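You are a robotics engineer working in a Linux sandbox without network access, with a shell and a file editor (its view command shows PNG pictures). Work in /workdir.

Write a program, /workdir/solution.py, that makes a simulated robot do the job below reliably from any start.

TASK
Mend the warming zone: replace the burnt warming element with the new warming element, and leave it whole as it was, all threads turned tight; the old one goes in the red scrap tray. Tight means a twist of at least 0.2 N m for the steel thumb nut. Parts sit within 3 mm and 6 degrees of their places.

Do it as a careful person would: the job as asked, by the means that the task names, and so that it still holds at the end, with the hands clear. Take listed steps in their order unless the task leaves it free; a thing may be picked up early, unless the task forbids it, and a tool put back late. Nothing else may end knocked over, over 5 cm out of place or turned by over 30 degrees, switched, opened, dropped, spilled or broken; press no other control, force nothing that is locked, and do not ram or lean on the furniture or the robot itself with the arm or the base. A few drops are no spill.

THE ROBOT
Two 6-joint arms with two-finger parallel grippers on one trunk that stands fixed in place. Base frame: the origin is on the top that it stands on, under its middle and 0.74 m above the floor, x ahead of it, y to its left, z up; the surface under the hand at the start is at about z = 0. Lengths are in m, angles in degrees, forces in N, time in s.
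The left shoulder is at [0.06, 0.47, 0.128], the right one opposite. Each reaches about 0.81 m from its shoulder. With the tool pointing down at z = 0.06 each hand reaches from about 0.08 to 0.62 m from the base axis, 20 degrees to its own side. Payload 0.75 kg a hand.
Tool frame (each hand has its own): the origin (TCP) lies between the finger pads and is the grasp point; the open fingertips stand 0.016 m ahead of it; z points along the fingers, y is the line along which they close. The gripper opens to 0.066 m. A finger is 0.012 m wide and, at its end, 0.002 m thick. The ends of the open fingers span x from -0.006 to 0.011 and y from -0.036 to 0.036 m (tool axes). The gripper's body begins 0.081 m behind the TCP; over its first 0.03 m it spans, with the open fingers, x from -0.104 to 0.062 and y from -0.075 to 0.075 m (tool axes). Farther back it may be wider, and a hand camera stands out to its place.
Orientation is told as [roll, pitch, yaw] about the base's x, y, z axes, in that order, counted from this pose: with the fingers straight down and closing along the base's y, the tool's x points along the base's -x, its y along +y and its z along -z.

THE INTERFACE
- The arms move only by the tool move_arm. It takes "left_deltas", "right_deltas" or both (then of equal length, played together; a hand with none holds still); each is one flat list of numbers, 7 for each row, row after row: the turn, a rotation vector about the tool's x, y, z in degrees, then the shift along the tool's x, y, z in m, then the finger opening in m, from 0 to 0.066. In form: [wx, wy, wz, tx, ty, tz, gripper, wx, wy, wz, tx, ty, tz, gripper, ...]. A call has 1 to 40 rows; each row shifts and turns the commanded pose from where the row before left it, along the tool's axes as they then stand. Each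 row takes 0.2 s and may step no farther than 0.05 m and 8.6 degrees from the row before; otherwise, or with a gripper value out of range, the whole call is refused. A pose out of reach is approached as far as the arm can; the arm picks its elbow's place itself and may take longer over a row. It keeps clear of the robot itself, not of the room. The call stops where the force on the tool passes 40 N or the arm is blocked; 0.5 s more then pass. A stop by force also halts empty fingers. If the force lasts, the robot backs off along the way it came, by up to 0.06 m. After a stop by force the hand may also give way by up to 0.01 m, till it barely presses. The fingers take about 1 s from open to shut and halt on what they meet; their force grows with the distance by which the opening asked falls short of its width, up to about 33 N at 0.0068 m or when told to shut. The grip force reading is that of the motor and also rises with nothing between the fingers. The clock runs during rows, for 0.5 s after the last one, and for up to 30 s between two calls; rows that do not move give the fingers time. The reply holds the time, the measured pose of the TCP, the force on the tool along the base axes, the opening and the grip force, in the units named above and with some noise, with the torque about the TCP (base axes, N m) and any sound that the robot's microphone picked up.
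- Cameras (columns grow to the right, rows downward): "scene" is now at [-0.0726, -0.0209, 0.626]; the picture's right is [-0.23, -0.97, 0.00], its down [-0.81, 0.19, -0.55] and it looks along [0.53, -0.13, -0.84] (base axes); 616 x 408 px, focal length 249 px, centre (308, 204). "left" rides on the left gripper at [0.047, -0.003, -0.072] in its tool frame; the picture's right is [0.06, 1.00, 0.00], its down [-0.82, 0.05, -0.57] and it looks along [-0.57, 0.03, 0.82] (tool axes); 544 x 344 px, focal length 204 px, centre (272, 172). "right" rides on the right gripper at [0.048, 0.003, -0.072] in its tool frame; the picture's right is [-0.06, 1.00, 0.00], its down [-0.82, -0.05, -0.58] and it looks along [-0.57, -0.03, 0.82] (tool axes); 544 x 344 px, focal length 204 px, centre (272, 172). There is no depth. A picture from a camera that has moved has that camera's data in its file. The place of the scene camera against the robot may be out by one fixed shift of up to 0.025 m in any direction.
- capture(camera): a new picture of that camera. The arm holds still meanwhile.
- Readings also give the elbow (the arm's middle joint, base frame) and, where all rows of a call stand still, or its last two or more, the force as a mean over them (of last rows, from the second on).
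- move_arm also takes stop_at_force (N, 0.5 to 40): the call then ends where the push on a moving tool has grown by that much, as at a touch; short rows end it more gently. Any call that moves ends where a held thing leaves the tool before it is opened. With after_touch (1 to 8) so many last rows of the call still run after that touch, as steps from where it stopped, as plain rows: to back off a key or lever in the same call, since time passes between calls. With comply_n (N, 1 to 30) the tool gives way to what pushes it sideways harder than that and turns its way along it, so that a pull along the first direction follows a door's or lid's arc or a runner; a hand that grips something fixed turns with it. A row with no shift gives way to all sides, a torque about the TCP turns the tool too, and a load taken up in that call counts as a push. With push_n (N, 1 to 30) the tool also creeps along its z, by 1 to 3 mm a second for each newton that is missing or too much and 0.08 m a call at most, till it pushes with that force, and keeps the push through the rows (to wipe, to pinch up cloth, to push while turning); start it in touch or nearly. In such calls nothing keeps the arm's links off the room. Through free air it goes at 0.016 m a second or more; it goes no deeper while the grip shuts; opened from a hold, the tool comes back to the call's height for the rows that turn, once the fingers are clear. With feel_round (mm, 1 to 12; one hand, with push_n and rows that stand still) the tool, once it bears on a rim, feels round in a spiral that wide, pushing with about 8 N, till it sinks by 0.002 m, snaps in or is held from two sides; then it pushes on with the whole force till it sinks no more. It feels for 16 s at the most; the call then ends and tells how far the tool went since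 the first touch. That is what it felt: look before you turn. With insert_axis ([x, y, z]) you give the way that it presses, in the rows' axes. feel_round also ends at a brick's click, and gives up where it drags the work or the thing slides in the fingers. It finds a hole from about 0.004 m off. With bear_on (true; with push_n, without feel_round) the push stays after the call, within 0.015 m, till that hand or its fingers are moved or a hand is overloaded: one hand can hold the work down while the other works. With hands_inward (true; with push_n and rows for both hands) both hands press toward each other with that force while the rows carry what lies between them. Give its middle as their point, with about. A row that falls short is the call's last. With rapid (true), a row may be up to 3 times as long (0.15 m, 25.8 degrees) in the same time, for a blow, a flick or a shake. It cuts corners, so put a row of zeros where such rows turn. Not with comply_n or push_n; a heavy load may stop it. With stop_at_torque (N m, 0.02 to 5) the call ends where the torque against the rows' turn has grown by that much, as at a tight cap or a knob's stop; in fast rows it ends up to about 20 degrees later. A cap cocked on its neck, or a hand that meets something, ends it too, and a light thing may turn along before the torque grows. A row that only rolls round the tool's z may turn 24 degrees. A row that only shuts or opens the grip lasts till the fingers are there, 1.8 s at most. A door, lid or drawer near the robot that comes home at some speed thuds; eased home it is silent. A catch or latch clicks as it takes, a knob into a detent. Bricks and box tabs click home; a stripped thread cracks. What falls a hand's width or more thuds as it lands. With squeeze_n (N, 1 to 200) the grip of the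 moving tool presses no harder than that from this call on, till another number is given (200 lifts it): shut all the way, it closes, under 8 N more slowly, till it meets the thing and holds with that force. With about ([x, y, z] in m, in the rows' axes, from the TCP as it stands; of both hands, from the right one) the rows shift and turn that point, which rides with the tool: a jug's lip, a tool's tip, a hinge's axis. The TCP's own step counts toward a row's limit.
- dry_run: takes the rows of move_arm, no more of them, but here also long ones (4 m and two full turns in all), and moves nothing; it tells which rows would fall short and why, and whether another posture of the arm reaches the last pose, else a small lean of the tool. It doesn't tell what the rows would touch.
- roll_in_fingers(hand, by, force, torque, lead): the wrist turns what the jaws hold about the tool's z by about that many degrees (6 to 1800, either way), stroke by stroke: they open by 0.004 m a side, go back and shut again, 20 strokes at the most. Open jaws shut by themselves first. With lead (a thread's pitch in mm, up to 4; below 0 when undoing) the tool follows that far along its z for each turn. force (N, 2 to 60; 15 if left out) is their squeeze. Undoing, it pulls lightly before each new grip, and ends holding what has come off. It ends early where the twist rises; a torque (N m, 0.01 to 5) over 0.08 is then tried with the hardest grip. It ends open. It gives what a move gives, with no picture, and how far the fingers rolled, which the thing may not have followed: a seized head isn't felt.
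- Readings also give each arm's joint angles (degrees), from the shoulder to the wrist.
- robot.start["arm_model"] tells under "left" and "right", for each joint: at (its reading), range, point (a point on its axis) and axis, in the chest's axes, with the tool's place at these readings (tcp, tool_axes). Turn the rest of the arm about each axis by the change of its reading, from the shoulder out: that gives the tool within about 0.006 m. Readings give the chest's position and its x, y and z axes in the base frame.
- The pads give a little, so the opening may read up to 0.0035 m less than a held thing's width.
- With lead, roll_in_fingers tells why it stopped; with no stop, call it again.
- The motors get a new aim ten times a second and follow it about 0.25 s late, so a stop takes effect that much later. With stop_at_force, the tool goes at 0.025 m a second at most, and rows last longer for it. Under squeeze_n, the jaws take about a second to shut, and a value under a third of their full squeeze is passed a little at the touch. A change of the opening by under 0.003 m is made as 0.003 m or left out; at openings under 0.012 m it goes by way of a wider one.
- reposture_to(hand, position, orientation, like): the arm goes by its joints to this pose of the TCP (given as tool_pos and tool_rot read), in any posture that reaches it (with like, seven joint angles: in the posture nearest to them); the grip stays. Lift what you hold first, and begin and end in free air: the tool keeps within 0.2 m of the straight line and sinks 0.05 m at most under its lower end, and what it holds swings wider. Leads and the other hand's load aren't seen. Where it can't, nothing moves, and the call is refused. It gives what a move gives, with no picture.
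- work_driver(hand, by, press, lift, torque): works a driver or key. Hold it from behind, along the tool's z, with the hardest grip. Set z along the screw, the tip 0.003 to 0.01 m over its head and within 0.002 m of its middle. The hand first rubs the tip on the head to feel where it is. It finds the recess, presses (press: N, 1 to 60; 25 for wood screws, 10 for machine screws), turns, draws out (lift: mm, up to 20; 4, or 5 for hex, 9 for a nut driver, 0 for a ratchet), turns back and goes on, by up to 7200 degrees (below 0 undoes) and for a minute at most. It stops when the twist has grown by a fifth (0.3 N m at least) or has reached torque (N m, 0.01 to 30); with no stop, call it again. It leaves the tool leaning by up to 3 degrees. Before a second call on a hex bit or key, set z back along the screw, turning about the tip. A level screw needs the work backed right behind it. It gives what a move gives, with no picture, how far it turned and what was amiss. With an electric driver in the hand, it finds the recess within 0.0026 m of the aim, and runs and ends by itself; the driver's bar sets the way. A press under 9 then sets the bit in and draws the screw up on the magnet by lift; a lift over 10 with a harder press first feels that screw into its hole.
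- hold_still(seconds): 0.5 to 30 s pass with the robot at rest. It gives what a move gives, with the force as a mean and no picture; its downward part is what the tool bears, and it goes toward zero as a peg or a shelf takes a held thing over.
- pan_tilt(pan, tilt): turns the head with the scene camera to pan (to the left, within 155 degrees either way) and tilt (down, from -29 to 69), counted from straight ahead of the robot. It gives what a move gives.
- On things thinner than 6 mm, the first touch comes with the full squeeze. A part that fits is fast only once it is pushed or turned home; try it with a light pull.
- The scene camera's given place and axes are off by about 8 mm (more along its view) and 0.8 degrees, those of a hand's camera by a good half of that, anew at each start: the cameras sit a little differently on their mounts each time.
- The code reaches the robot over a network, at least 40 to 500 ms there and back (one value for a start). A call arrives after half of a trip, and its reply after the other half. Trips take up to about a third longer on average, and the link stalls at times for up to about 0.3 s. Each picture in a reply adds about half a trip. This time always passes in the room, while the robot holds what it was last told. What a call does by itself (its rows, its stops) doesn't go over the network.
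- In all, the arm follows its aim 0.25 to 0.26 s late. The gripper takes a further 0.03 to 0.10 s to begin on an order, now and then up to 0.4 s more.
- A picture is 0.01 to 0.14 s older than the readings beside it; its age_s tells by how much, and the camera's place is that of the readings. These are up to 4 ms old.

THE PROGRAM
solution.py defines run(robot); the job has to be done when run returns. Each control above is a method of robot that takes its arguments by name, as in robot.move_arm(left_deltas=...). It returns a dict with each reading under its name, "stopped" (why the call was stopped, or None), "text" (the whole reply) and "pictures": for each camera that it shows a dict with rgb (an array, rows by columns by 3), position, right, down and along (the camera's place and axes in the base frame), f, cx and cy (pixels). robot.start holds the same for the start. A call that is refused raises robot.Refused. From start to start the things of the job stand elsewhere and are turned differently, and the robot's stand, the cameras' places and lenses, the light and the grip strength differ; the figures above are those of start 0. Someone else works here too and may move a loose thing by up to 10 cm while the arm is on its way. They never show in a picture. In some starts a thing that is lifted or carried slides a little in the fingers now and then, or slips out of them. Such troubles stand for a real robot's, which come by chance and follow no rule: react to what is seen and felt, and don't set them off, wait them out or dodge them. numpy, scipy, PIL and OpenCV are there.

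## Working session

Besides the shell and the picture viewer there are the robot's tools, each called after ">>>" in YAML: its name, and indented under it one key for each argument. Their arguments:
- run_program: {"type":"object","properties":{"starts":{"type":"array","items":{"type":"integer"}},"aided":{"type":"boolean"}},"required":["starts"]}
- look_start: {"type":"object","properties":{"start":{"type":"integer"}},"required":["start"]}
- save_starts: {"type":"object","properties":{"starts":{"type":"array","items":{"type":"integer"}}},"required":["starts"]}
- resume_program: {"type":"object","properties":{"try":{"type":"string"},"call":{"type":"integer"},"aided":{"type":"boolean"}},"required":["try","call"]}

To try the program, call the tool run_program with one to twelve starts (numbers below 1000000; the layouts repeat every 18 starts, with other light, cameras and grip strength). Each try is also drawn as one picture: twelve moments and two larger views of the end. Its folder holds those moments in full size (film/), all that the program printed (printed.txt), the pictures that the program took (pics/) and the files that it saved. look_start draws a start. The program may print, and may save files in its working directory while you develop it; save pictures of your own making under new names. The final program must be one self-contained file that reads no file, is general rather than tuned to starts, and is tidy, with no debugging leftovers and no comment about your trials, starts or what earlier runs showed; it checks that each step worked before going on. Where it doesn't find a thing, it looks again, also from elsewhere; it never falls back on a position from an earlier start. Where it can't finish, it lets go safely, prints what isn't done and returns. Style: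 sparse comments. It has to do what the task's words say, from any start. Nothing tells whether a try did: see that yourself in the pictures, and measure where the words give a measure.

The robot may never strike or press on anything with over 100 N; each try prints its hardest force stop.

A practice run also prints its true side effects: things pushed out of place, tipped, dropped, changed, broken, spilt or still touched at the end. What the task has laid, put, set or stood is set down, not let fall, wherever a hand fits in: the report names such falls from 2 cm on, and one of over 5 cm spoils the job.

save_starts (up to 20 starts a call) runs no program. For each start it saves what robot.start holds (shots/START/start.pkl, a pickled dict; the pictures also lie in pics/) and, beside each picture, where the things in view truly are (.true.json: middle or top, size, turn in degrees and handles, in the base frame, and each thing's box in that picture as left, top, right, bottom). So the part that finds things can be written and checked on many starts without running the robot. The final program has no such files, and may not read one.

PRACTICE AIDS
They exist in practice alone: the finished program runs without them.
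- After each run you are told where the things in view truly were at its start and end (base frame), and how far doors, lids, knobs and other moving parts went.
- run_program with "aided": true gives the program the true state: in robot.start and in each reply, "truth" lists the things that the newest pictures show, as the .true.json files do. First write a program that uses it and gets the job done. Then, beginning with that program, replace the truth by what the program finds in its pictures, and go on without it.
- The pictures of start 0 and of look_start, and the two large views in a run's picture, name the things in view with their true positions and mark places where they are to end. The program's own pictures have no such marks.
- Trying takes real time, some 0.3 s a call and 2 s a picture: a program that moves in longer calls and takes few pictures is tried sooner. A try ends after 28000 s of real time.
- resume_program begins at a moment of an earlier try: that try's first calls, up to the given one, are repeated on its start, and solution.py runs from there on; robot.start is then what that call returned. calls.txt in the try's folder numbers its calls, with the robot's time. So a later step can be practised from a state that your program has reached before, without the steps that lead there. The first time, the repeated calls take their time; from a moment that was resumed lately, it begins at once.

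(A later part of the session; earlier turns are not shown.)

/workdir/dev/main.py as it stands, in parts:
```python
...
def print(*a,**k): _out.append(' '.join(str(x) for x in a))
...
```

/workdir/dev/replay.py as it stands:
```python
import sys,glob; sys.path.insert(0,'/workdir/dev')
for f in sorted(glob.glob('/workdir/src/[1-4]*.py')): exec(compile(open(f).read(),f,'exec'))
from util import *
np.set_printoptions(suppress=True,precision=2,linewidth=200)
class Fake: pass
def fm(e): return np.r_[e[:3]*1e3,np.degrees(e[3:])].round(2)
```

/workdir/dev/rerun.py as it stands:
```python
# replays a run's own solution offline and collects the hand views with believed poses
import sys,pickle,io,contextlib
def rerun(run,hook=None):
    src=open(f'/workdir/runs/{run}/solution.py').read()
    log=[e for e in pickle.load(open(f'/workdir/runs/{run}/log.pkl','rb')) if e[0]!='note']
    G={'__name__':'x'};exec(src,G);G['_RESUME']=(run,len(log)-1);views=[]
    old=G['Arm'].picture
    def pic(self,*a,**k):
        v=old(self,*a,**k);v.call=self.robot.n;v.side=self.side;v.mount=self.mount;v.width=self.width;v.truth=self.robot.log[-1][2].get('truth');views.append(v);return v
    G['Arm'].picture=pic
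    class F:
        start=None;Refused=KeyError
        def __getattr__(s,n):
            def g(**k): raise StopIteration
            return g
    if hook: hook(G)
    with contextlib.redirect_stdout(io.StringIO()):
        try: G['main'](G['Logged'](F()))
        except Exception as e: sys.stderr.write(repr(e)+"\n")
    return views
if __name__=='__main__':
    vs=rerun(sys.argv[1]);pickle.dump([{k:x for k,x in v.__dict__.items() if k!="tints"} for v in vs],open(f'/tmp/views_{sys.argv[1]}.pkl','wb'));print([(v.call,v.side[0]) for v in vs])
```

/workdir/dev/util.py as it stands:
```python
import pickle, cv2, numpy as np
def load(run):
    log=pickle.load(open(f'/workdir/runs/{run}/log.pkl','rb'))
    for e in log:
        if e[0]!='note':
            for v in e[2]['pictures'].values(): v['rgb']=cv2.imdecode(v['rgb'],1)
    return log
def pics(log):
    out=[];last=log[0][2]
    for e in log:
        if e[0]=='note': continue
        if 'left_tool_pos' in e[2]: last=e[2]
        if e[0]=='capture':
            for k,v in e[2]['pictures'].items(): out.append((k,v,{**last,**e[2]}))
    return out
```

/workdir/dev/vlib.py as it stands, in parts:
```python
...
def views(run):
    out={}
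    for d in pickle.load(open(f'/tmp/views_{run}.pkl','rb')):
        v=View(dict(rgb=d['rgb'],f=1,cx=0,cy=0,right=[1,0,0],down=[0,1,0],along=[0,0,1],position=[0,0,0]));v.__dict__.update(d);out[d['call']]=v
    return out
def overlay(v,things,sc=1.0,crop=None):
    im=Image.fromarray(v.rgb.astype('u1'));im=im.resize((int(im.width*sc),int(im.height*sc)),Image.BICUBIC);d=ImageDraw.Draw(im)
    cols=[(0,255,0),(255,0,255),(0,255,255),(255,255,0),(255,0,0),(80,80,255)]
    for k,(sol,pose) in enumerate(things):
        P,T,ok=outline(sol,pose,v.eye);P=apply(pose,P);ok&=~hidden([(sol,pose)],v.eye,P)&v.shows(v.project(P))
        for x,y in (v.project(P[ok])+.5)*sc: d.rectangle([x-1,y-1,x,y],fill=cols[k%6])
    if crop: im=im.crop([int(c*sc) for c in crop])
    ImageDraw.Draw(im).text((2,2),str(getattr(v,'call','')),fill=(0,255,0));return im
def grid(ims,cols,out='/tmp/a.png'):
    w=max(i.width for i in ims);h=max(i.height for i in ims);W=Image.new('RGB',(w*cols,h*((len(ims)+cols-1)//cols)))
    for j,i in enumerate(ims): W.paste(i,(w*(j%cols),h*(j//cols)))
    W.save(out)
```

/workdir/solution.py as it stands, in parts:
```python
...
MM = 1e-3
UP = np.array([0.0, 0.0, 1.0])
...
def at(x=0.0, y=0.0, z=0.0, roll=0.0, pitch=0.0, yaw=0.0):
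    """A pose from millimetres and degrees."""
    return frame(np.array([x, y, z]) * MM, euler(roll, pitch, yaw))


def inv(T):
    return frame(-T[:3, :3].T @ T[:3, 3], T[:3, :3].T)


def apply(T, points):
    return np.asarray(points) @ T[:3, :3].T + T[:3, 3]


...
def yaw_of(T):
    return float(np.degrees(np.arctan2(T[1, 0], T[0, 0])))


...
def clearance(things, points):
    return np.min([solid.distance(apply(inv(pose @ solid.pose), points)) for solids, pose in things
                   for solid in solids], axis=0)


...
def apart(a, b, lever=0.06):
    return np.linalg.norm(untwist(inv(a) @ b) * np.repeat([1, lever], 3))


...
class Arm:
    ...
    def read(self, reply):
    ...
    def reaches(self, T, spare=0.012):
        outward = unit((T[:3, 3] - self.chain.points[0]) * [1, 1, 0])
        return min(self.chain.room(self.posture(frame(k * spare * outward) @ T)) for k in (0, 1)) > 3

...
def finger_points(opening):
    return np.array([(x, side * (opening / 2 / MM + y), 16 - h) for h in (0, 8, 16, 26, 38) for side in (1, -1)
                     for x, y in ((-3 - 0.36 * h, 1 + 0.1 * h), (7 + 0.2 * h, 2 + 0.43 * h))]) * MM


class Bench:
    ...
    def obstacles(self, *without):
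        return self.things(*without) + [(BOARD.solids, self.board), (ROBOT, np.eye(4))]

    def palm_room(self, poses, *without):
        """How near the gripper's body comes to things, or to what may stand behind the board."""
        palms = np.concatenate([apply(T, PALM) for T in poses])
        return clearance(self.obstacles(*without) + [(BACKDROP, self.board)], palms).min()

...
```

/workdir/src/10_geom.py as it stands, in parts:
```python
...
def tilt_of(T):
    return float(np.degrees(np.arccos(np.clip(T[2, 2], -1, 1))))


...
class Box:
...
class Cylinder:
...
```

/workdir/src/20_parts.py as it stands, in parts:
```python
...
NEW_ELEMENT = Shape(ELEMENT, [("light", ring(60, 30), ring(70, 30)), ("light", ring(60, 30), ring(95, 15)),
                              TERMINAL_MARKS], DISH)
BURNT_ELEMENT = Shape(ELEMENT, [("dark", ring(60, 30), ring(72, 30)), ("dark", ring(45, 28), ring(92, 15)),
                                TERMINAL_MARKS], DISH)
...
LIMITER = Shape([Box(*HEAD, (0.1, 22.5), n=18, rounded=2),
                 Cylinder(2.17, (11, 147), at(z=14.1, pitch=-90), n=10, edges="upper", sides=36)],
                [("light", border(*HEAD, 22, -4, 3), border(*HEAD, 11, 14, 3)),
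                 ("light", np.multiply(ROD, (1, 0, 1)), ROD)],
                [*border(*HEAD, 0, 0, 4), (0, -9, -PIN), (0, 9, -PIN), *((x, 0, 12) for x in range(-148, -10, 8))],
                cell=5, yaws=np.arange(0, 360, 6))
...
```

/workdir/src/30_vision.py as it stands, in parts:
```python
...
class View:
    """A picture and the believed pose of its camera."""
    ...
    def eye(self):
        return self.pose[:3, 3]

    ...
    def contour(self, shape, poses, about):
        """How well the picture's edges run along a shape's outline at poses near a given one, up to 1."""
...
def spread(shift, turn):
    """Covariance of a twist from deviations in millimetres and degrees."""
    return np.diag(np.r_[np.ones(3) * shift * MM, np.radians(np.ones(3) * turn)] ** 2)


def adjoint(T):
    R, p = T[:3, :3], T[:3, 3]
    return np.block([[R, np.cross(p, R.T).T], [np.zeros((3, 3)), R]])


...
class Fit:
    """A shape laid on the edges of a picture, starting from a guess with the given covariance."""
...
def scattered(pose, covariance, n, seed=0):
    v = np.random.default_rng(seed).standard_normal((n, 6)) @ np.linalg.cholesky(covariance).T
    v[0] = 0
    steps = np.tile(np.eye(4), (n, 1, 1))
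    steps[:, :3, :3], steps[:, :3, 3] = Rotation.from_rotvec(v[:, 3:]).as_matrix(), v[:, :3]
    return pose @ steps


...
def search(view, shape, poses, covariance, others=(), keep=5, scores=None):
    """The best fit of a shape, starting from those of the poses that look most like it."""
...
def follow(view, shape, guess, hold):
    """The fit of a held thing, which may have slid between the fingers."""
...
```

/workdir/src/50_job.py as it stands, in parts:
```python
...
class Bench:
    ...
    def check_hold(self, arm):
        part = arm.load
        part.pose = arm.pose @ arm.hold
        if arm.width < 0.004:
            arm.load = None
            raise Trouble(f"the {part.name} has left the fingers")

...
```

View /workdir/runs/016_start5/film.png

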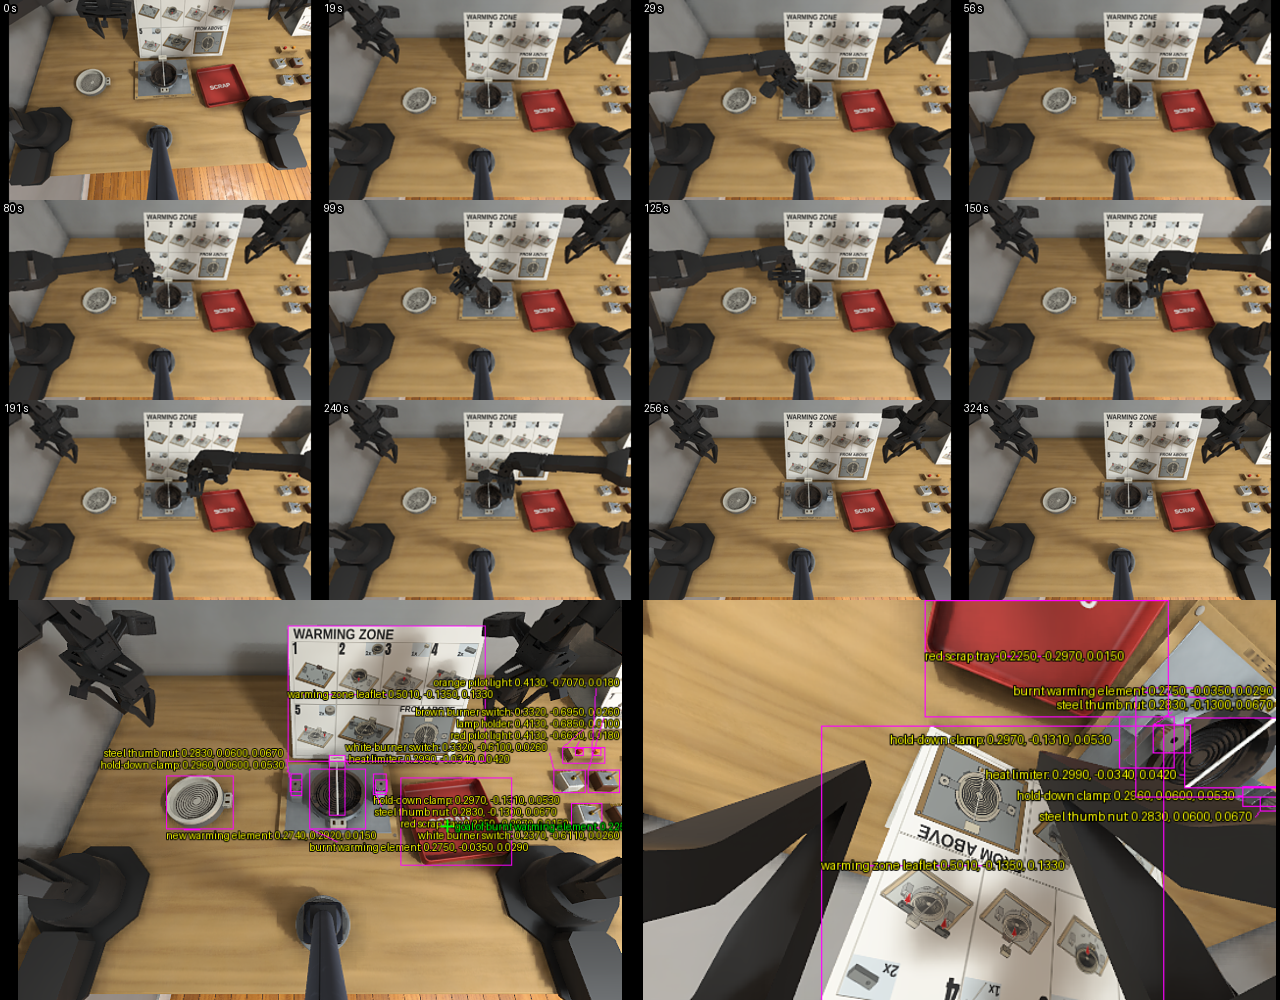

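```bash
cd /workdir && sed -n '/STEP fit_new/,/STEP plug/p' runs/016_start2/trace.txt; for s in 1 2 3 4 6; do echo == $s; grep hold runs/016_start$s/trace.txt | awk '{print}' | cut -c1-110 | python3 -c "
import sys,re
for l in sys.stdin:
    v=[float(x) for x in re.search(r'\[(.*?)\]',l).group(1).split()]
    if max(map(abs,v))>1.5: print(l,end='')
"; done
```

```text
259 STEP fit_new [] t None
   262 seek new element True ['0.86+0.57', '0.97+0.64', '0.97+0.75'] err [-1.7 -0.2  0.2] yaw -0 tilt 1/0
   262 offset new element [328.1 -14.    1.5  86.8]
   266 track new element 0.85+0.54 err [-1.6 -0.7  0.6] yaw 0 tilt 1/0
   269 track new element 0.81+0.39 err [-1.6 -1.1  0.5] yaw 0 tilt 1/0
   273 track new element 0.92+0.35 err [-1.3 -1.3  0.3] yaw 0 tilt 1/0
   278 hold [ 0. -0.  0.  0.  0.  0.] err [ 1.1 -0.6 11.9] yaw -1 tilt 10/0
   278 route n 40 z 0.042 to [ 0.33 -0.03  0.01] 0
   280 hold [  0.6  -0.    2.4 -10.5  -2.6  -2.7] err [-1.4 -1.1 -0.9] yaw -0 tilt 1/0
   280 route n 39 z 0.042 to [ 0.33 -0.03  0.01] 0
   282 hold [  0.5   0.    2.7 -11.2  -2.8  -2.9] err [-1.4 -1.  -1.9] yaw 0 tilt 2/1
   284 hold [  0.4  -0.    3.1 -11.2  -2.7  -2.8] err [ 0.3  0.2 -1. ] yaw -0 tilt 0/2
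   286 hold [  0.7  -0.2   7.7 -11.3  -3.   -2.9] err [-0.3  0.2 -0. ] yaw 1 tilt 1/0
   288 hold [  0.8  -0.    8.4 -11.5  -2.5  -3.2] err [-0.8 -0.4 -0.7] yaw 0 tilt 0/1
   293 hold [  0.6  -0.    8.2 -12.2  -1.1  -2.8] err [-0.1 -0.5  0.3] yaw -0 tilt 1/0
   297 hold [  0.6  -0.    8.2 -12.3  -1.1  -2.9] err [-0.5  0.3  0.2] yaw 1 tilt 1/0
   301 hold [  0.6  -0.    8.3 -12.4  -1.   -2.9] err [-0.8  0.2 -1.1] yaw -0 tilt 1/0
   308 feel -18.0 -> -10.5 [-0.7  1.6  9. ]
   309 hold [  0.6  -0.    8.3 -12.3  -1.1  -3.1] err [-0.4 -0.9 -0.2] yaw -0 tilt 1/0
   309 offset new element [ 0.7 -0.3  1.2  0.2]
   315 seek new element True ['0.92+0.19', '0.87+0.61', '0.95+0.60'] err [0.2 0.7 1. ] yaw -0 tilt 0/0
   315 offset new element [0.6 1.  0.3 0.4]
315 STEP plug_limiter [] t 
== 1
   198 hold [-0.9  0.4  0.1 -0.8  1.7 -0.7] err [ 0.3 -1.4  0. ] yaw 1 tilt 8/9
   245 hold [0.1 0.2 3.8 1.  0.3 0.3] err [0.9 0.2 1.1] yaw 1 tilt 0/2
   327 hold [ 0.9  0.1 -0.5  1.9 -0.7  0.3] err [ 0.5 -0.2  1.1] yaw -0 tilt 3/4
   332 hold [ 1.3  0.2 -0.6  2.2 -2.1  0.4] err [ 0.1  0.  -1.2] yaw -0 tilt 1/1
   336 hold [ 1.4  0.2 -0.7  2.3 -2.6  0.5] err [-0.   0.1 -1.7] yaw -1 tilt 1/1
   340 hold [ 1.6  0.1 -0.7  2.2 -3.   0.5] err [-0.3 -0.5 -2. ] yaw -0 tilt 2/1
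   345 hold [ 1.6  0.1 -0.7  2.  -3.2  0.5] err [-0.2 -0.2 -2.1] yaw -0 tilt 2/1
   347 hold [ 1.4  0.1 -0.9  1.7 -2.6  0.3] err [-0.2 -0.1 -2.2] yaw -0 tilt 2/1
== 2
   280 hold [  0.6  -0.    2.4 -10.5  -2.6  -2.7] err [-1.4 -1.1 -0.9] yaw -0 tilt 1/0
   282 hold [  0.5   0.    2.7 -11.2  -2.8  -2.9] err [-1.4 -1.  -1.9] yaw 0 tilt 2/1
   284 hold [  0.4  -0.    3.1 -11.2  -2.7  -2.8] err [ 0.3  0.2 -1. ] yaw -0 tilt 0/2
   286 hold [  0.7  -0.2   7.7 -11.3  -3.   -2.9] err [-0.3  0.2 -0. ] yaw 1 tilt 1/0
   288 hold [  0.8  -0.    8.4 -11.5  -2.5  -3.2] err [-0.8 -0.4 -0.7] yaw 0 tilt 0/1
   293 hold [  0.6  -0.    8.2 -12.2  -1.1  -2.8] err [-0.1 -0.5  0.3] yaw -0 tilt 1/0
   297 hold [  0.6  -0.    8.2 -12.3  -1.1  -2.9] err [-0.5  0.3  0.2] yaw 1 tilt 1/0
   301 hold [  0.6  -0.    8.3 -12.4  -1.   -2.9] err [-0.8  0.2 -1.1] yaw -0 tilt 1/0
   309 hold [  0.6  -0.    8.3 -12.3  -1.1  -3.1] err [-0.4 -0.9 -0.2] yaw -0 tilt 1/0
== 3
   306 hold [-0.2 -0.1  0.6 -1.6  1.1 -0.8] err [-0.1 -0.6 -0.4] yaw 0 tilt 1/0
== 4
== 6
   284 hold [ 0.3 -0.2  3.8 -0.6  0.2 -0.2] err [-0.  -1.1  0.7] yaw 1 tilt 0/1
   286 hold [ 0.1 -0.2  4.1 -1.   0.2 -0.2] err [-0.2 -0.3  0.2] yaw 0 tilt 1/1
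   291 hold [-0.1 -0.2  4.1 -1.7  1.   0.1] err [-0.4  0.   0.4] yaw -1 tilt 1/0
   295 hold [-0.1 -0.3  4.2 -2.   0.9  0. ] err [-0.4  0.4  0.5] yaw -0 tilt 1/0
   299 hold [-0.1 -0.3  4.3 -2.2  0.9 -0.1] err [-1.1  0.2 -0.5] yaw -0 tilt 1/0
   307 hold [-0.2 -0.3  4.3 -2.5  0.5 -0.1] err [-0.7  0.1 -0.5] yaw 0 tilt 1/0
```

```bash
cd /workdir && cat > dev/state.py <<'EOF'
# replay a run with the CURRENT src up to a method's first call; returns the job and namespace
import sys,pickle,io,contextlib,glob
class Halt(Exception): pass
def state(run,cls,method,skip=0,own=True):
    src=open(f'/workdir/runs/{run}/solution.py').read()
    log=[e for e in pickle.load(open(f'/workdir/runs/{run}/log.pkl','rb')) if e[0]!='note']
    G={'__name__':'x'};exec(src,G);G['_RESUME']=(run,len(log)-1);got=[]
    old=getattr(G[cls],method)
    def h(self,*a,**k):
        got.append((self,a,k))
        if len(got)>skip: raise Halt
        return old(self,*a,**k)
    setattr(G[cls],method,h)
    class F:
        start=None;Refused=KeyError
        def __getattr__(s,n):
            def g(**k): raise StopIteration
            return g
    try: G['main'](G['Logged'](F()))
    except Halt: pass
    setattr(G[cls],method,old)
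    return G,got[-1]
EOF
cat > /tmp/t.py <<'EOF'
import sys;sys.path.insert(0,'/workdir/dev')
import os;os.chdir('/tmp')
from state import *
G,(job,a,k)=state('016_start5','Bench','free_spot')
G.update(job=job,arm=a[0]);del G['print']
exec('''
self=job
print(arm.side,self.board[:3,3])
part, grasp = arm.load, inv(arm.hold)
poses = np.array([at(x, y, yaw=yaw) @ part.rest for x in range(100, int(self.board[0, 3] / MM) + 60, 15)
                  for y in range(-300, 301, 20) for yaw in range(0, 360, 30)])
body = np.r_[part.shape.underside[::3], apply(grasp, finger_points(arm.width + 0.02)[:4])]
points = (body @ poses[:, :3, :3].transpose(0, 2, 1) + poses[:, None, :3, 3]) * [1, 1, 0] + 0.005 * UP
room = clearance(self.obstacles(part), points.reshape(-1, 3)).reshape(len(poses), -1).min(1)
room[(points[..., 0].min(1) < 0.06) | (points[..., 0].max(1) > self.board[0, 3] + 0.1)] = 0
far = np.array([apart(part.pose, T) for T in poses])
n=0
for r,i in enumerate(np.argsort(0.1 * far - np.minimum(room, 0.045))):
    T = poses[i] @ grasp
    if room[i]<.012: continue
    if r<12 or arm.reaches(T,0.05):
        n+=1
        if n<60: print(r,poses[i][:2,3],round(yaw_of(poses[i])),round(room[i],3),arm.reaches(T,.1),arm.reaches(T,.05),arm.reaches(T),round(self.palm_room([T],part),3))
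''',G)
EOF
time python3 /tmp/t.py
```

```text
right [ 0.28 -0.04  0.  ]
0 [0.19 0.16] -60 0.05 False False False 0.074
1 [0.21 0.18] 30 0.051 False False False 0.079
2 [0.21 0.16] -60 0.043 False False False 0.069
3 [0.19 0.18] 30 0.057 False False False 0.085
4 [0.19 0.18] -30 0.045 False False False 0.079
5 [0.18 0.16] -60 0.054 False False False 0.079
6 [ 0.1  -0.08] -90 0.045 False False False 0.0
7 [ 0.1 -0.1] -90 0.045 False False False 0.0
8 [0.14 0.14] -60 0.046 False False False 0.072
9 [0.16 0.16] -60 0.057 False False False 0.082
10 [ 0.1  -0.12] -90 0.045 False False False 0.012
11 [0.18 0.18] -60 0.053 False False False 0.078
18 [0.1  0.08] 90 0.045 False True True 0.0
119 [ 0.12 -0.04] 90 0.032 True True True 0.0
120 [ 0.12 -0.02] 90 0.032 True True True 0.0
136 [0.1  0.04] -120 0.035 False True True 0.0
145 [0.12 0.04] 90 0.032 True True True 0.0
156 [0.12 0.06] 90 0.032 False True True 0.0
160 [0.12 0.02] 90 0.03 True True True 0.0
164 [0.1  0.06] 90 0.033 False True True 0.0
173 [0.12 0.  ] 90 0.03 True True True 0.0
175 [0.12 0.08] 90 0.032 False True True 0.0
253 [ 0.1  -0.04] 90 0.024 True True True 0.0
273 [0.1  0.02] -120 0.025 False True True 0.0
301 [ 0.1  -0.06] 90 0.022 True True True 0.0
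316 [0.1  0.04] 90 0.022 True True True 0.0
352 [ 0.13 -0.04] 90 0.017 True True True 0.005
357 [ 0.13 -0.02] 90 0.017 True True True 0.003
371 [0.13 0.  ] 90 0.017 True True True 0.005
394 [0.13 0.02] 90 0.017 True True True 0.003
426 [0.13 0.04] 90 0.017 True True True 0.005
429 [ 0.1  -0.08] 90 0.019 True True True 0.0
470 [0.13 0.06] 90 0.017 False True True 0.003
472 [0.1 0. ] -120 0.019 False True True 0.0
476 [ 0.1 -0.1] 90 0.018 True True True 0.0
505 [ 0.1  -0.02] 90 0.017 True True True 0.0
513 [0.12 0.02] -120 0.018 False True True 0.0
536 [0.13 0.08] 90 0.017 False True True 0.007
538 [ 0.1  -0.16] 90 0.019 True True True 0.045
544 [ 0.1  -0.12] 90 0.018 True True True 0.012
551 [ 0.13 -0.16] -90 0.017 True True True 0.061
571 [ 0.1  -0.14] 90 0.018 True True True 0.028
593 [ 0.13 -0.18] -90 0.017 True True True 0.074
628 [ 0.1  -0.18] 90 0.019 True True True 0.064
694 [0.1  0.02] 90 0.016 True True True 0.0
779 [0.1 0. ] 90 0.015 True True True 0.0
817 [ 0.1  -0.06] 120 0.015 True True True 0.0
827 [ 0.12 -0.06] 90 0.013 True True True 0.0
896 [ 0.1  -0.02] -120 0.015 True True True 0.0
real	0m14.224s
user	0m16.697s
sys	0m0.255s
```

```bash
cd /workdir && cat dev/calls.py; python3 dev/calls.py 016_start2 2 1.2 216 318 322 262; sed -n 195,218p runs/016_start2/calls.txt | cut -c1-120
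```

```text
import sys,pickle,cv2,numpy as np
from PIL import Image,ImageDraw
# calls.py run cols scale call... -> /tmp/a.png
log=[e for e in pickle.load(open(f'/workdir/runs/{sys.argv[1]}/log.pkl','rb')) if e[0]=='capture'];cols=int(sys.argv[2]);sc=float(sys.argv[3]);ims=[]
for c in sys.argv[4:]:
    e=min(log,key=lambda e:abs(e[2]['call']-int(c)));k,v=list(e[2]['pictures'].items())[0]
    i=Image.fromarray(cv2.imdecode(v['rgb'],1));i=i.resize((int(544*sc),int(544*sc*i.height/i.width)),Image.LANCZOS);ImageDraw.Draw(i).text((3,3),f"{e[2]['call']} {k}",fill=(0,255,0));ims.append(i)
w=max(i.width for i in ims);h=max(i.height for i in ims);W=Image.new('RGB',(w*cols,h*((len(ims)+cols-1)//cols)))
for j,i in enumerate(ims): W.paste(i,(w*(j%cols),h*(j//cols)))
W.save('/tmp/a.png')
195 309.3 s capture
196 312.8 s move_arm
197 313.9 s move_arm
198 315.1 s move_arm
199 315.3 s capture
200 318.8 s move_arm
201 319.0 s capture
202 322.1 s move_arm
203 322.3 s capture
204 323.8 s move_arm
205 325.0 s move_arm
206 325.2 s capture
207 326.7 s move_arm
208 327.8 s move_arm
209 328.9 s move_arm
210 330.1 s move_arm
211 331.2 s move_arm
212 332.5 s move_arm
213 334.1 s move_arm
214 335.8 s move_arm
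215 337.5 s move_arm
216 337.8 s capture
217 341.2 s move_arm
218 341.4 s capture
```

View /tmp/a.png

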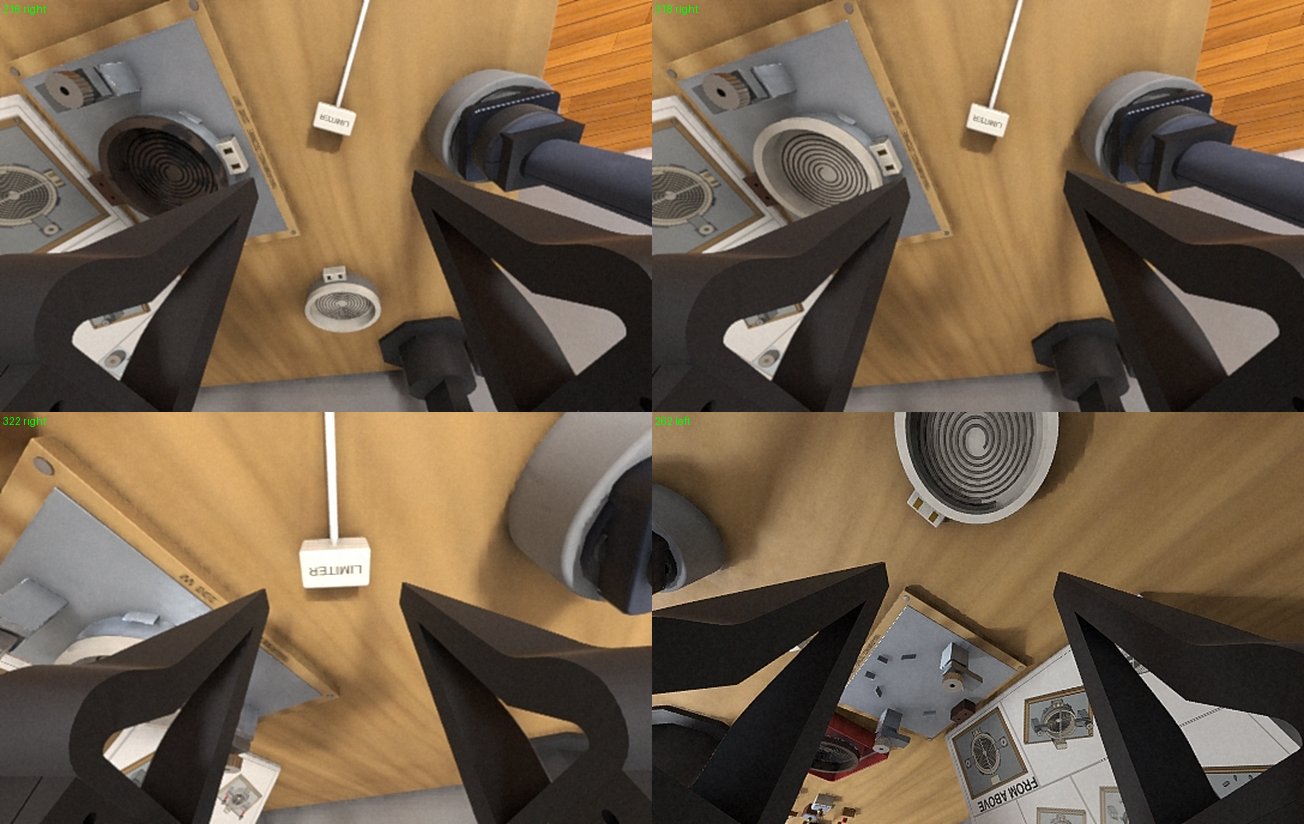

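```bash
cd /workdir && time python3 dev/rerun.py 016_start2 >/dev/null; cat dev/vlib.py | head -60
```

```text
exec(open('/workdir/dev/replay.py').read())
import pickle,time
from PIL import Image,ImageDraw
def views(run):
    out={}
    for d in pickle.load(open(f'/tmp/views_{run}.pkl','rb')):
        v=View(dict(rgb=d['rgb'],f=1,cx=0,cy=0,right=[1,0,0],down=[0,1,0],along=[0,0,1],position=[0,0,0]));v.__dict__.update(d);out[d['call']]=v
    return out
def overlay(v,things,sc=1.0,crop=None):
    im=Image.fromarray(v.rgb.astype('u1'));im=im.resize((int(im.width*sc),int(im.height*sc)),Image.BICUBIC);d=ImageDraw.Draw(im)
    cols=[(0,255,0),(255,0,255),(0,255,255),(255,255,0),(255,0,0),(80,80,255)]
    for k,(sol,pose) in enumerate(things):
        P,T,ok=outline(sol,pose,v.eye);P=apply(pose,P);ok&=~hidden([(sol,pose)],v.eye,P)&v.shows(v.project(P))
        for x,y in (v.project(P[ok])+.5)*sc: d.rectangle([x-1,y-1,x,y],fill=cols[k%6])
    if crop: im=im.crop([int(c*sc) for c in crop])
    ImageDraw.Draw(im).text((2,2),str(getattr(v,'call','')),fill=(0,255,0));return im
def grid(ims,cols,out='/tmp/a.png'):
    w=max(i.width for i in ims);h=max(i.height for i in ims);W=Image.new('RGB',(w*cols,h*((len(ims)+cols-1)//cols)))
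    for j,i in enumerate(ims): W.paste(i,(w*(j%cols),h*(j//cols)))
    W.save(out)
real	0m36.546s
user	0m53.633s
sys	0m2.035s
```

```bash
cd /workdir && cat > /tmp/t.py <<'EOF'
exec(open('/workdir/dev/vlib.py').read())
V=views('016_start2')
I=np.eye(4)
th=[([Cylinder(58,(0,30),n=80)],I),([Box((-30,30),(-38,38),(30,65),n=20)],I),([Box((-28,28),(-28,28),(80,100),n=20)],I),([Cylinder(20,(100,180),n=40,sides=20)],I)]
grid([overlay(V[216],th,3,(330,30,544,200)),overlay(V[322],th,3,(380,0,544,170))],2)
EOF
python3 /tmp/t.py
```

```text
(no output)
```

View /tmp/a.png

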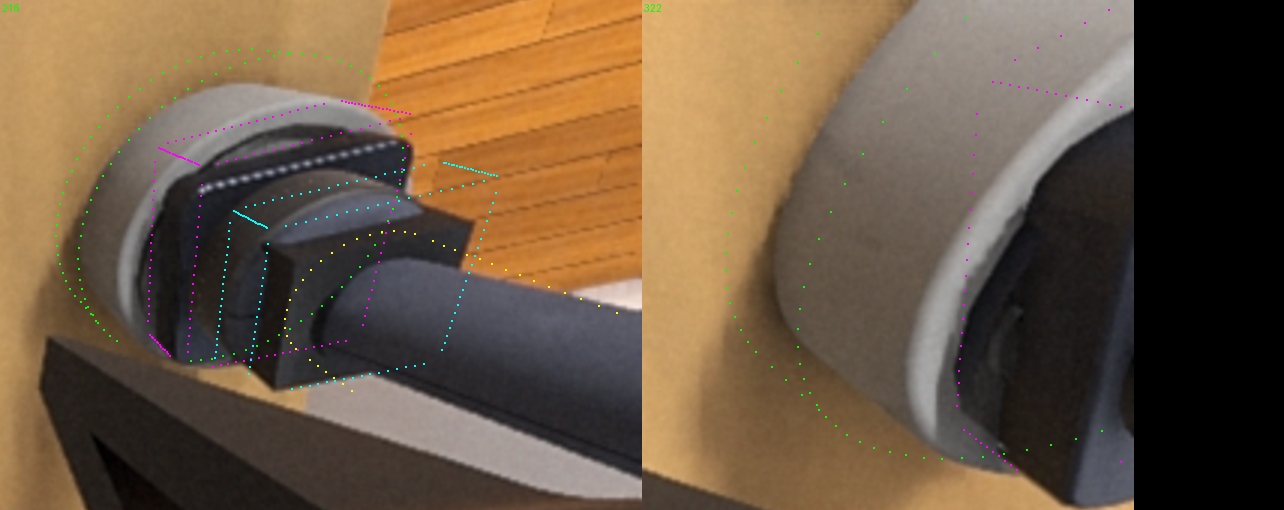

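```bash
cd /workdir && cat > dev/follows.py <<'EOF'
# collect all follow() calls of runs -> /tmp/follows_RUN.pkl
import sys,pickle;sys.path.insert(0,'/workdir/dev')
from rerun import rerun
for run in sys.argv[1:]:
    out=[]
    def hook(G):
        old=G['Bench'].watch
        def w(self,arm,view):
            self.check_hold(arm);part=arm.load;guess,hold=part.pose,arm.hold
            d={k:x for k,x in view.__dict__.items() if k in('pose','f','centre','blocked','call','truth')};d['rgb']=view.rgb.astype('u1')
            old(self,arm,view)
            out.append(dict(view=d,name=part.name,guess=guess,hold=hold,result=part.pose,board=self.board,err=G['terr'](self,part),run=run))
        G['Bench'].watch=w
    rerun(run,hook);pickle.dump(out,open(f'/tmp/follows_{run}.pkl','wb'));print(run,len(out))
EOF
cd /tmp; (OMP_NUM_THREADS=1 OPENBLAS_NUM_THREADS=1 python3 /workdir/dev/follows.py 016_start2 016_start1 016_start3 & OMP_NUM_THREADS=1 OPENBLAS_NUM_THREADS=1 python3 /workdir/dev/follows.py 016_start4 016_start6; wait)
cat > /tmp/t.py <<'EOF'
exec(open('/workdir/dev/vlib.py').read())
def mk(d):
    v=View(dict(rgb=d['rgb'],f=1,cx=0,cy=0,right=[1,0,0],down=[0,1,0],along=[0,0,1],position=[0,0,0]));v.__dict__.update({k:x for k,x in d.items() if k!='rgb'});return v
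F={f['view']['call']:f for f in pickle.load(open('/tmp/follows_016_start2.pkl','rb'))}
ims=[]
for c in (278,280):
    f=F[c];v=mk(f['view']);shape=NEW_ELEMENT
    A = adjoint(inv(f['hold']));round_axis = spread(0, [0, 0, 6])
    firm = A @ spread([1.5, 0.7, 1.5], [1, 1.5, 0.7]) @ A.T + round_axis / 16
    fit = Fit(v, shape, f['guess'], firm, reaches=(5, 3, 2, 2));o=follow(v,shape,f['guess'],f['hold'])
    print(fit.support,fit.share,fit.seen,o.support,o.share,o.seen)
    ims.append(overlay(v,[(shape.solids,fit.pose),(shape.solids,f['result']),(shape.solids,f['guess'])],1.5))
grid(ims,2)
EOF
python3 /tmp/t.py
```

```text
016_start4 30
016_start6 27
016_start2 30
016_start1 28
016_start3 28
34.268058594832816 0.7449577955398439 46 38.3251561127475 0.8516701358388333 45
38.04120978439148 0.8453602174309217 45 45.35501301347992 0.9448961044474983 48
```

View /tmp/a.png

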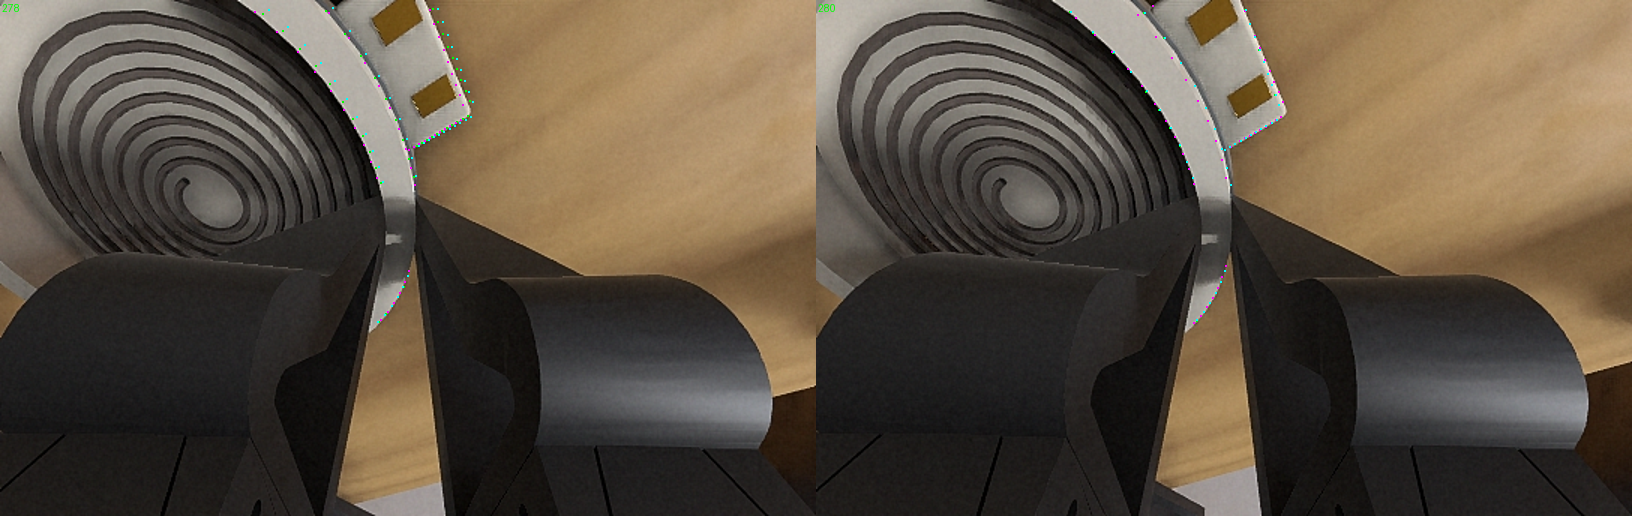

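```bash
cd /workdir && cat dev/replay.py | head -20; cat > dev/tfollow.py <<'EOF'
exec(open('/workdir/dev/vlib.py').read())
import glob,re,sys
def mk(d):
    v=View(dict(rgb=d['rgb'],f=1,cx=0,cy=0,right=[1,0,0],down=[0,1,0],along=[0,0,1],position=[0,0,0]));v.__dict__.update({k:x for k,x in d.items() if k!='rgb'});return v
F=[f for p in sorted(glob.glob('/tmp/follows_*.pkl')) for f in pickle.load(open(p,'rb'))]
SH={'limiter':LIMITER,'new element':NEW_ELEMENT,'burnt element':BURNT_ELEMENT}
def follow2(view, shape, guess, hold):
    A = adjoint(inv(hold))
    round_axis = spread(0, [0, 0, 6]) * (shape is not LIMITER)
    firm = A @ spread([1.5, 0.7, 1.5], [1, 1.5, 0.7]) @ A.T + round_axis / 16
    loose = A @ spread([6 if shape is LIMITER else 1.5, 0.7, 6], [1 if shape is LIMITER else 2, 12, 1.5]) @ A.T + round_axis
    fit = Fit(view, shape, guess, firm, reaches=(5, 3, 2, 2))
    near = scattered(guess, loose, 4000)
    other = search(view, shape, near, loose / 4, keep=4, scores=view.contour(shape, near, guess))
    other = Fit(view, shape, guess, loose, reaches=(3, 2, 2), start=other.pose)
    return other if other.support > 1.06 * fit.support + 2 and other.share > fit.share + 0.04 else fit
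if __name__=='__main__':
    rng=np.random.default_rng(0);res={}
    for f in F[int(sys.argv[1])::2]:
        e=np.array(re.search(r'\[(.*?)\]',f['err']).group(1).split(),float)
        v=mk(f['view']);shape=SH[f['name']]
        if shape is LIMITER: v.blocked=v.blocked&False
        if np.abs(e).max()>4:
            for fn in (follow,follow2): print('bad case',f['run'],v.call,tilt_of(fn(v,shape,f['guess'],f['hold']).pose))
            continue
        H=f['guess']@inv(f['hold']);hold=inv(H)@f['result']
        for kind,P in (('close',at(*rng.normal(0,[.8,.6,.8,.8,.8,1.5]))),('slide',at(z=-rng.uniform(2,8),roll=rng.normal(0,1.5))),('turn',at(z=-rng.uniform(0,4),pitch=rng.uniform(-15,15)))):
            h=P@hold
            for fn in (follow,follow2):
                r=fn(v,shape,H@h,h);res.setdefault((f['name'],kind,fn.__name__),[]).append(apart(r.pose,f['result'])*1e3)
    for k,x in sorted(res.items()): print(k,len(x),np.percentile(x,[50,90,100]).round(1),(np.array(x)>4).sum())
EOF
export OMP_NUM_THREADS=1 OPENBLAS_NUM_THREADS=1; time (python3 dev/tfollow.py 0 > /tmp/o0 & python3 dev/tfollow.py 1 > /tmp/o1; wait); paste /tmp/o0 /tmp/o1 | cut -c1-200
```

```text
import sys,glob; sys.path.insert(0,'/workdir/dev')
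for f in sorted(glob.glob('/workdir/src/[1-4]*.py')): exec(compile(open(f).read(),f,'exec'))
from util import *
np.set_printoptions(suppress=True,precision=2,linewidth=200)
class Fake: pass
def fm(e): return np.r_[e[:3]*1e3,np.degrees(e[3:])].round(2)
('burnt element', 'close', 'follow') 15 [ 0.7  3.1 17.2] 1	bad case 016_start2 278 9.927920792532912
('burnt element', 'close', 'follow2') 15 [0.2 2.1 3.2] 0	bad case 016_start2 278 0.9060876927989089
('burnt element', 'slide', 'follow') 15 [0.9 2.3 4.6] 1	('burnt element', 'close', 'follow') 12 [0.4 1.6 2.5] 0
('burnt element', 'slide', 'follow2') 15 [0.4 1.1 4.6] 1	('burnt element', 'close', 'follow2') 12 [0.2 1.2 1.6] 0
('burnt element', 'turn', 'follow') 15 [0.4 2.6 4.7] 1	('burnt element', 'slide', 'follow') 12 [0.5 2.8 3.3] 0
('burnt element', 'turn', 'follow2') 15 [0.2 1.  1.4] 0	('burnt element', 'slide', 'follow2') 12 [0.8 2.8 3.3] 0
('limiter', 'close', 'follow') 35 [0.3 0.9 1.6] 0	('burnt element', 'turn', 'follow') 12 [0.3 2.2 2.3] 0
('limiter', 'close', 'follow2') 35 [0.3 0.8 2.2] 0	('burnt element', 'turn', 'follow2') 12 [0.2 0.9 1.9] 0
('limiter', 'slide', 'follow') 35 [ 0.5  1.9 31.8] 2	('limiter', 'close', 'follow') 37 [0.3 0.7 4.2] 1
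('limiter', 'slide', 'follow2') 35 [ 0.4  1.3 27.4] 1	('limiter', 'close', 'follow2') 37 [0.3 0.7 4.3] 1
('limiter', 'turn', 'follow') 35 [0.9 2.9 5. ] 2	('limiter', 'slide', 'follow') 37 [0.6 1.9 4.1] 2
('limiter', 'turn', 'follow2') 35 [0.4 2.8 5. ] 1	('limiter', 'slide', 'follow2') 37 [0.4 1.6 4.3] 2
('new element', 'close', 'follow') 22 [ 0.4  2.6 10.6] 1	('limiter', 'turn', 'follow') 37 [0.9 2.3 9.9] 2
('new element', 'close', 'follow2') 22 [0.2 1.2 2.6] 0	('limiter', 'turn', 'follow2') 37 [0.5 2.3 4. ] 0
('new element', 'slide', 'follow') 22 [0.7 2.2 3.7] 0	('new element', 'close', 'follow') 21 [ 0.7  1.6 28.6] 1
('new element', 'slide', 'follow2') 22 [0.6 1.  3.3] 0	('new element', 'close', 'follow2') 21 [0.4 1.4 2.4] 0
('new element', 'turn', 'follow') 22 [0.5 2.4 5.6] 1	('new element', 'slide', 'follow') 21 [1.1 2.6 3.7] 0
('new element', 'turn', 'follow2') 22 [0.2 0.8 1. ] 0	('new element', 'slide', 'follow2') 21 [0.9 2.2 3.7] 0
	('new element', 'turn', 'follow') 21 [0.4 1.6 4.1] 1
	('new element', 'turn', 'follow2') 21 [0.4 1.1 1.2] 0
real	1m55.777s
user	3m40.641s
sys	0m4.858s
```

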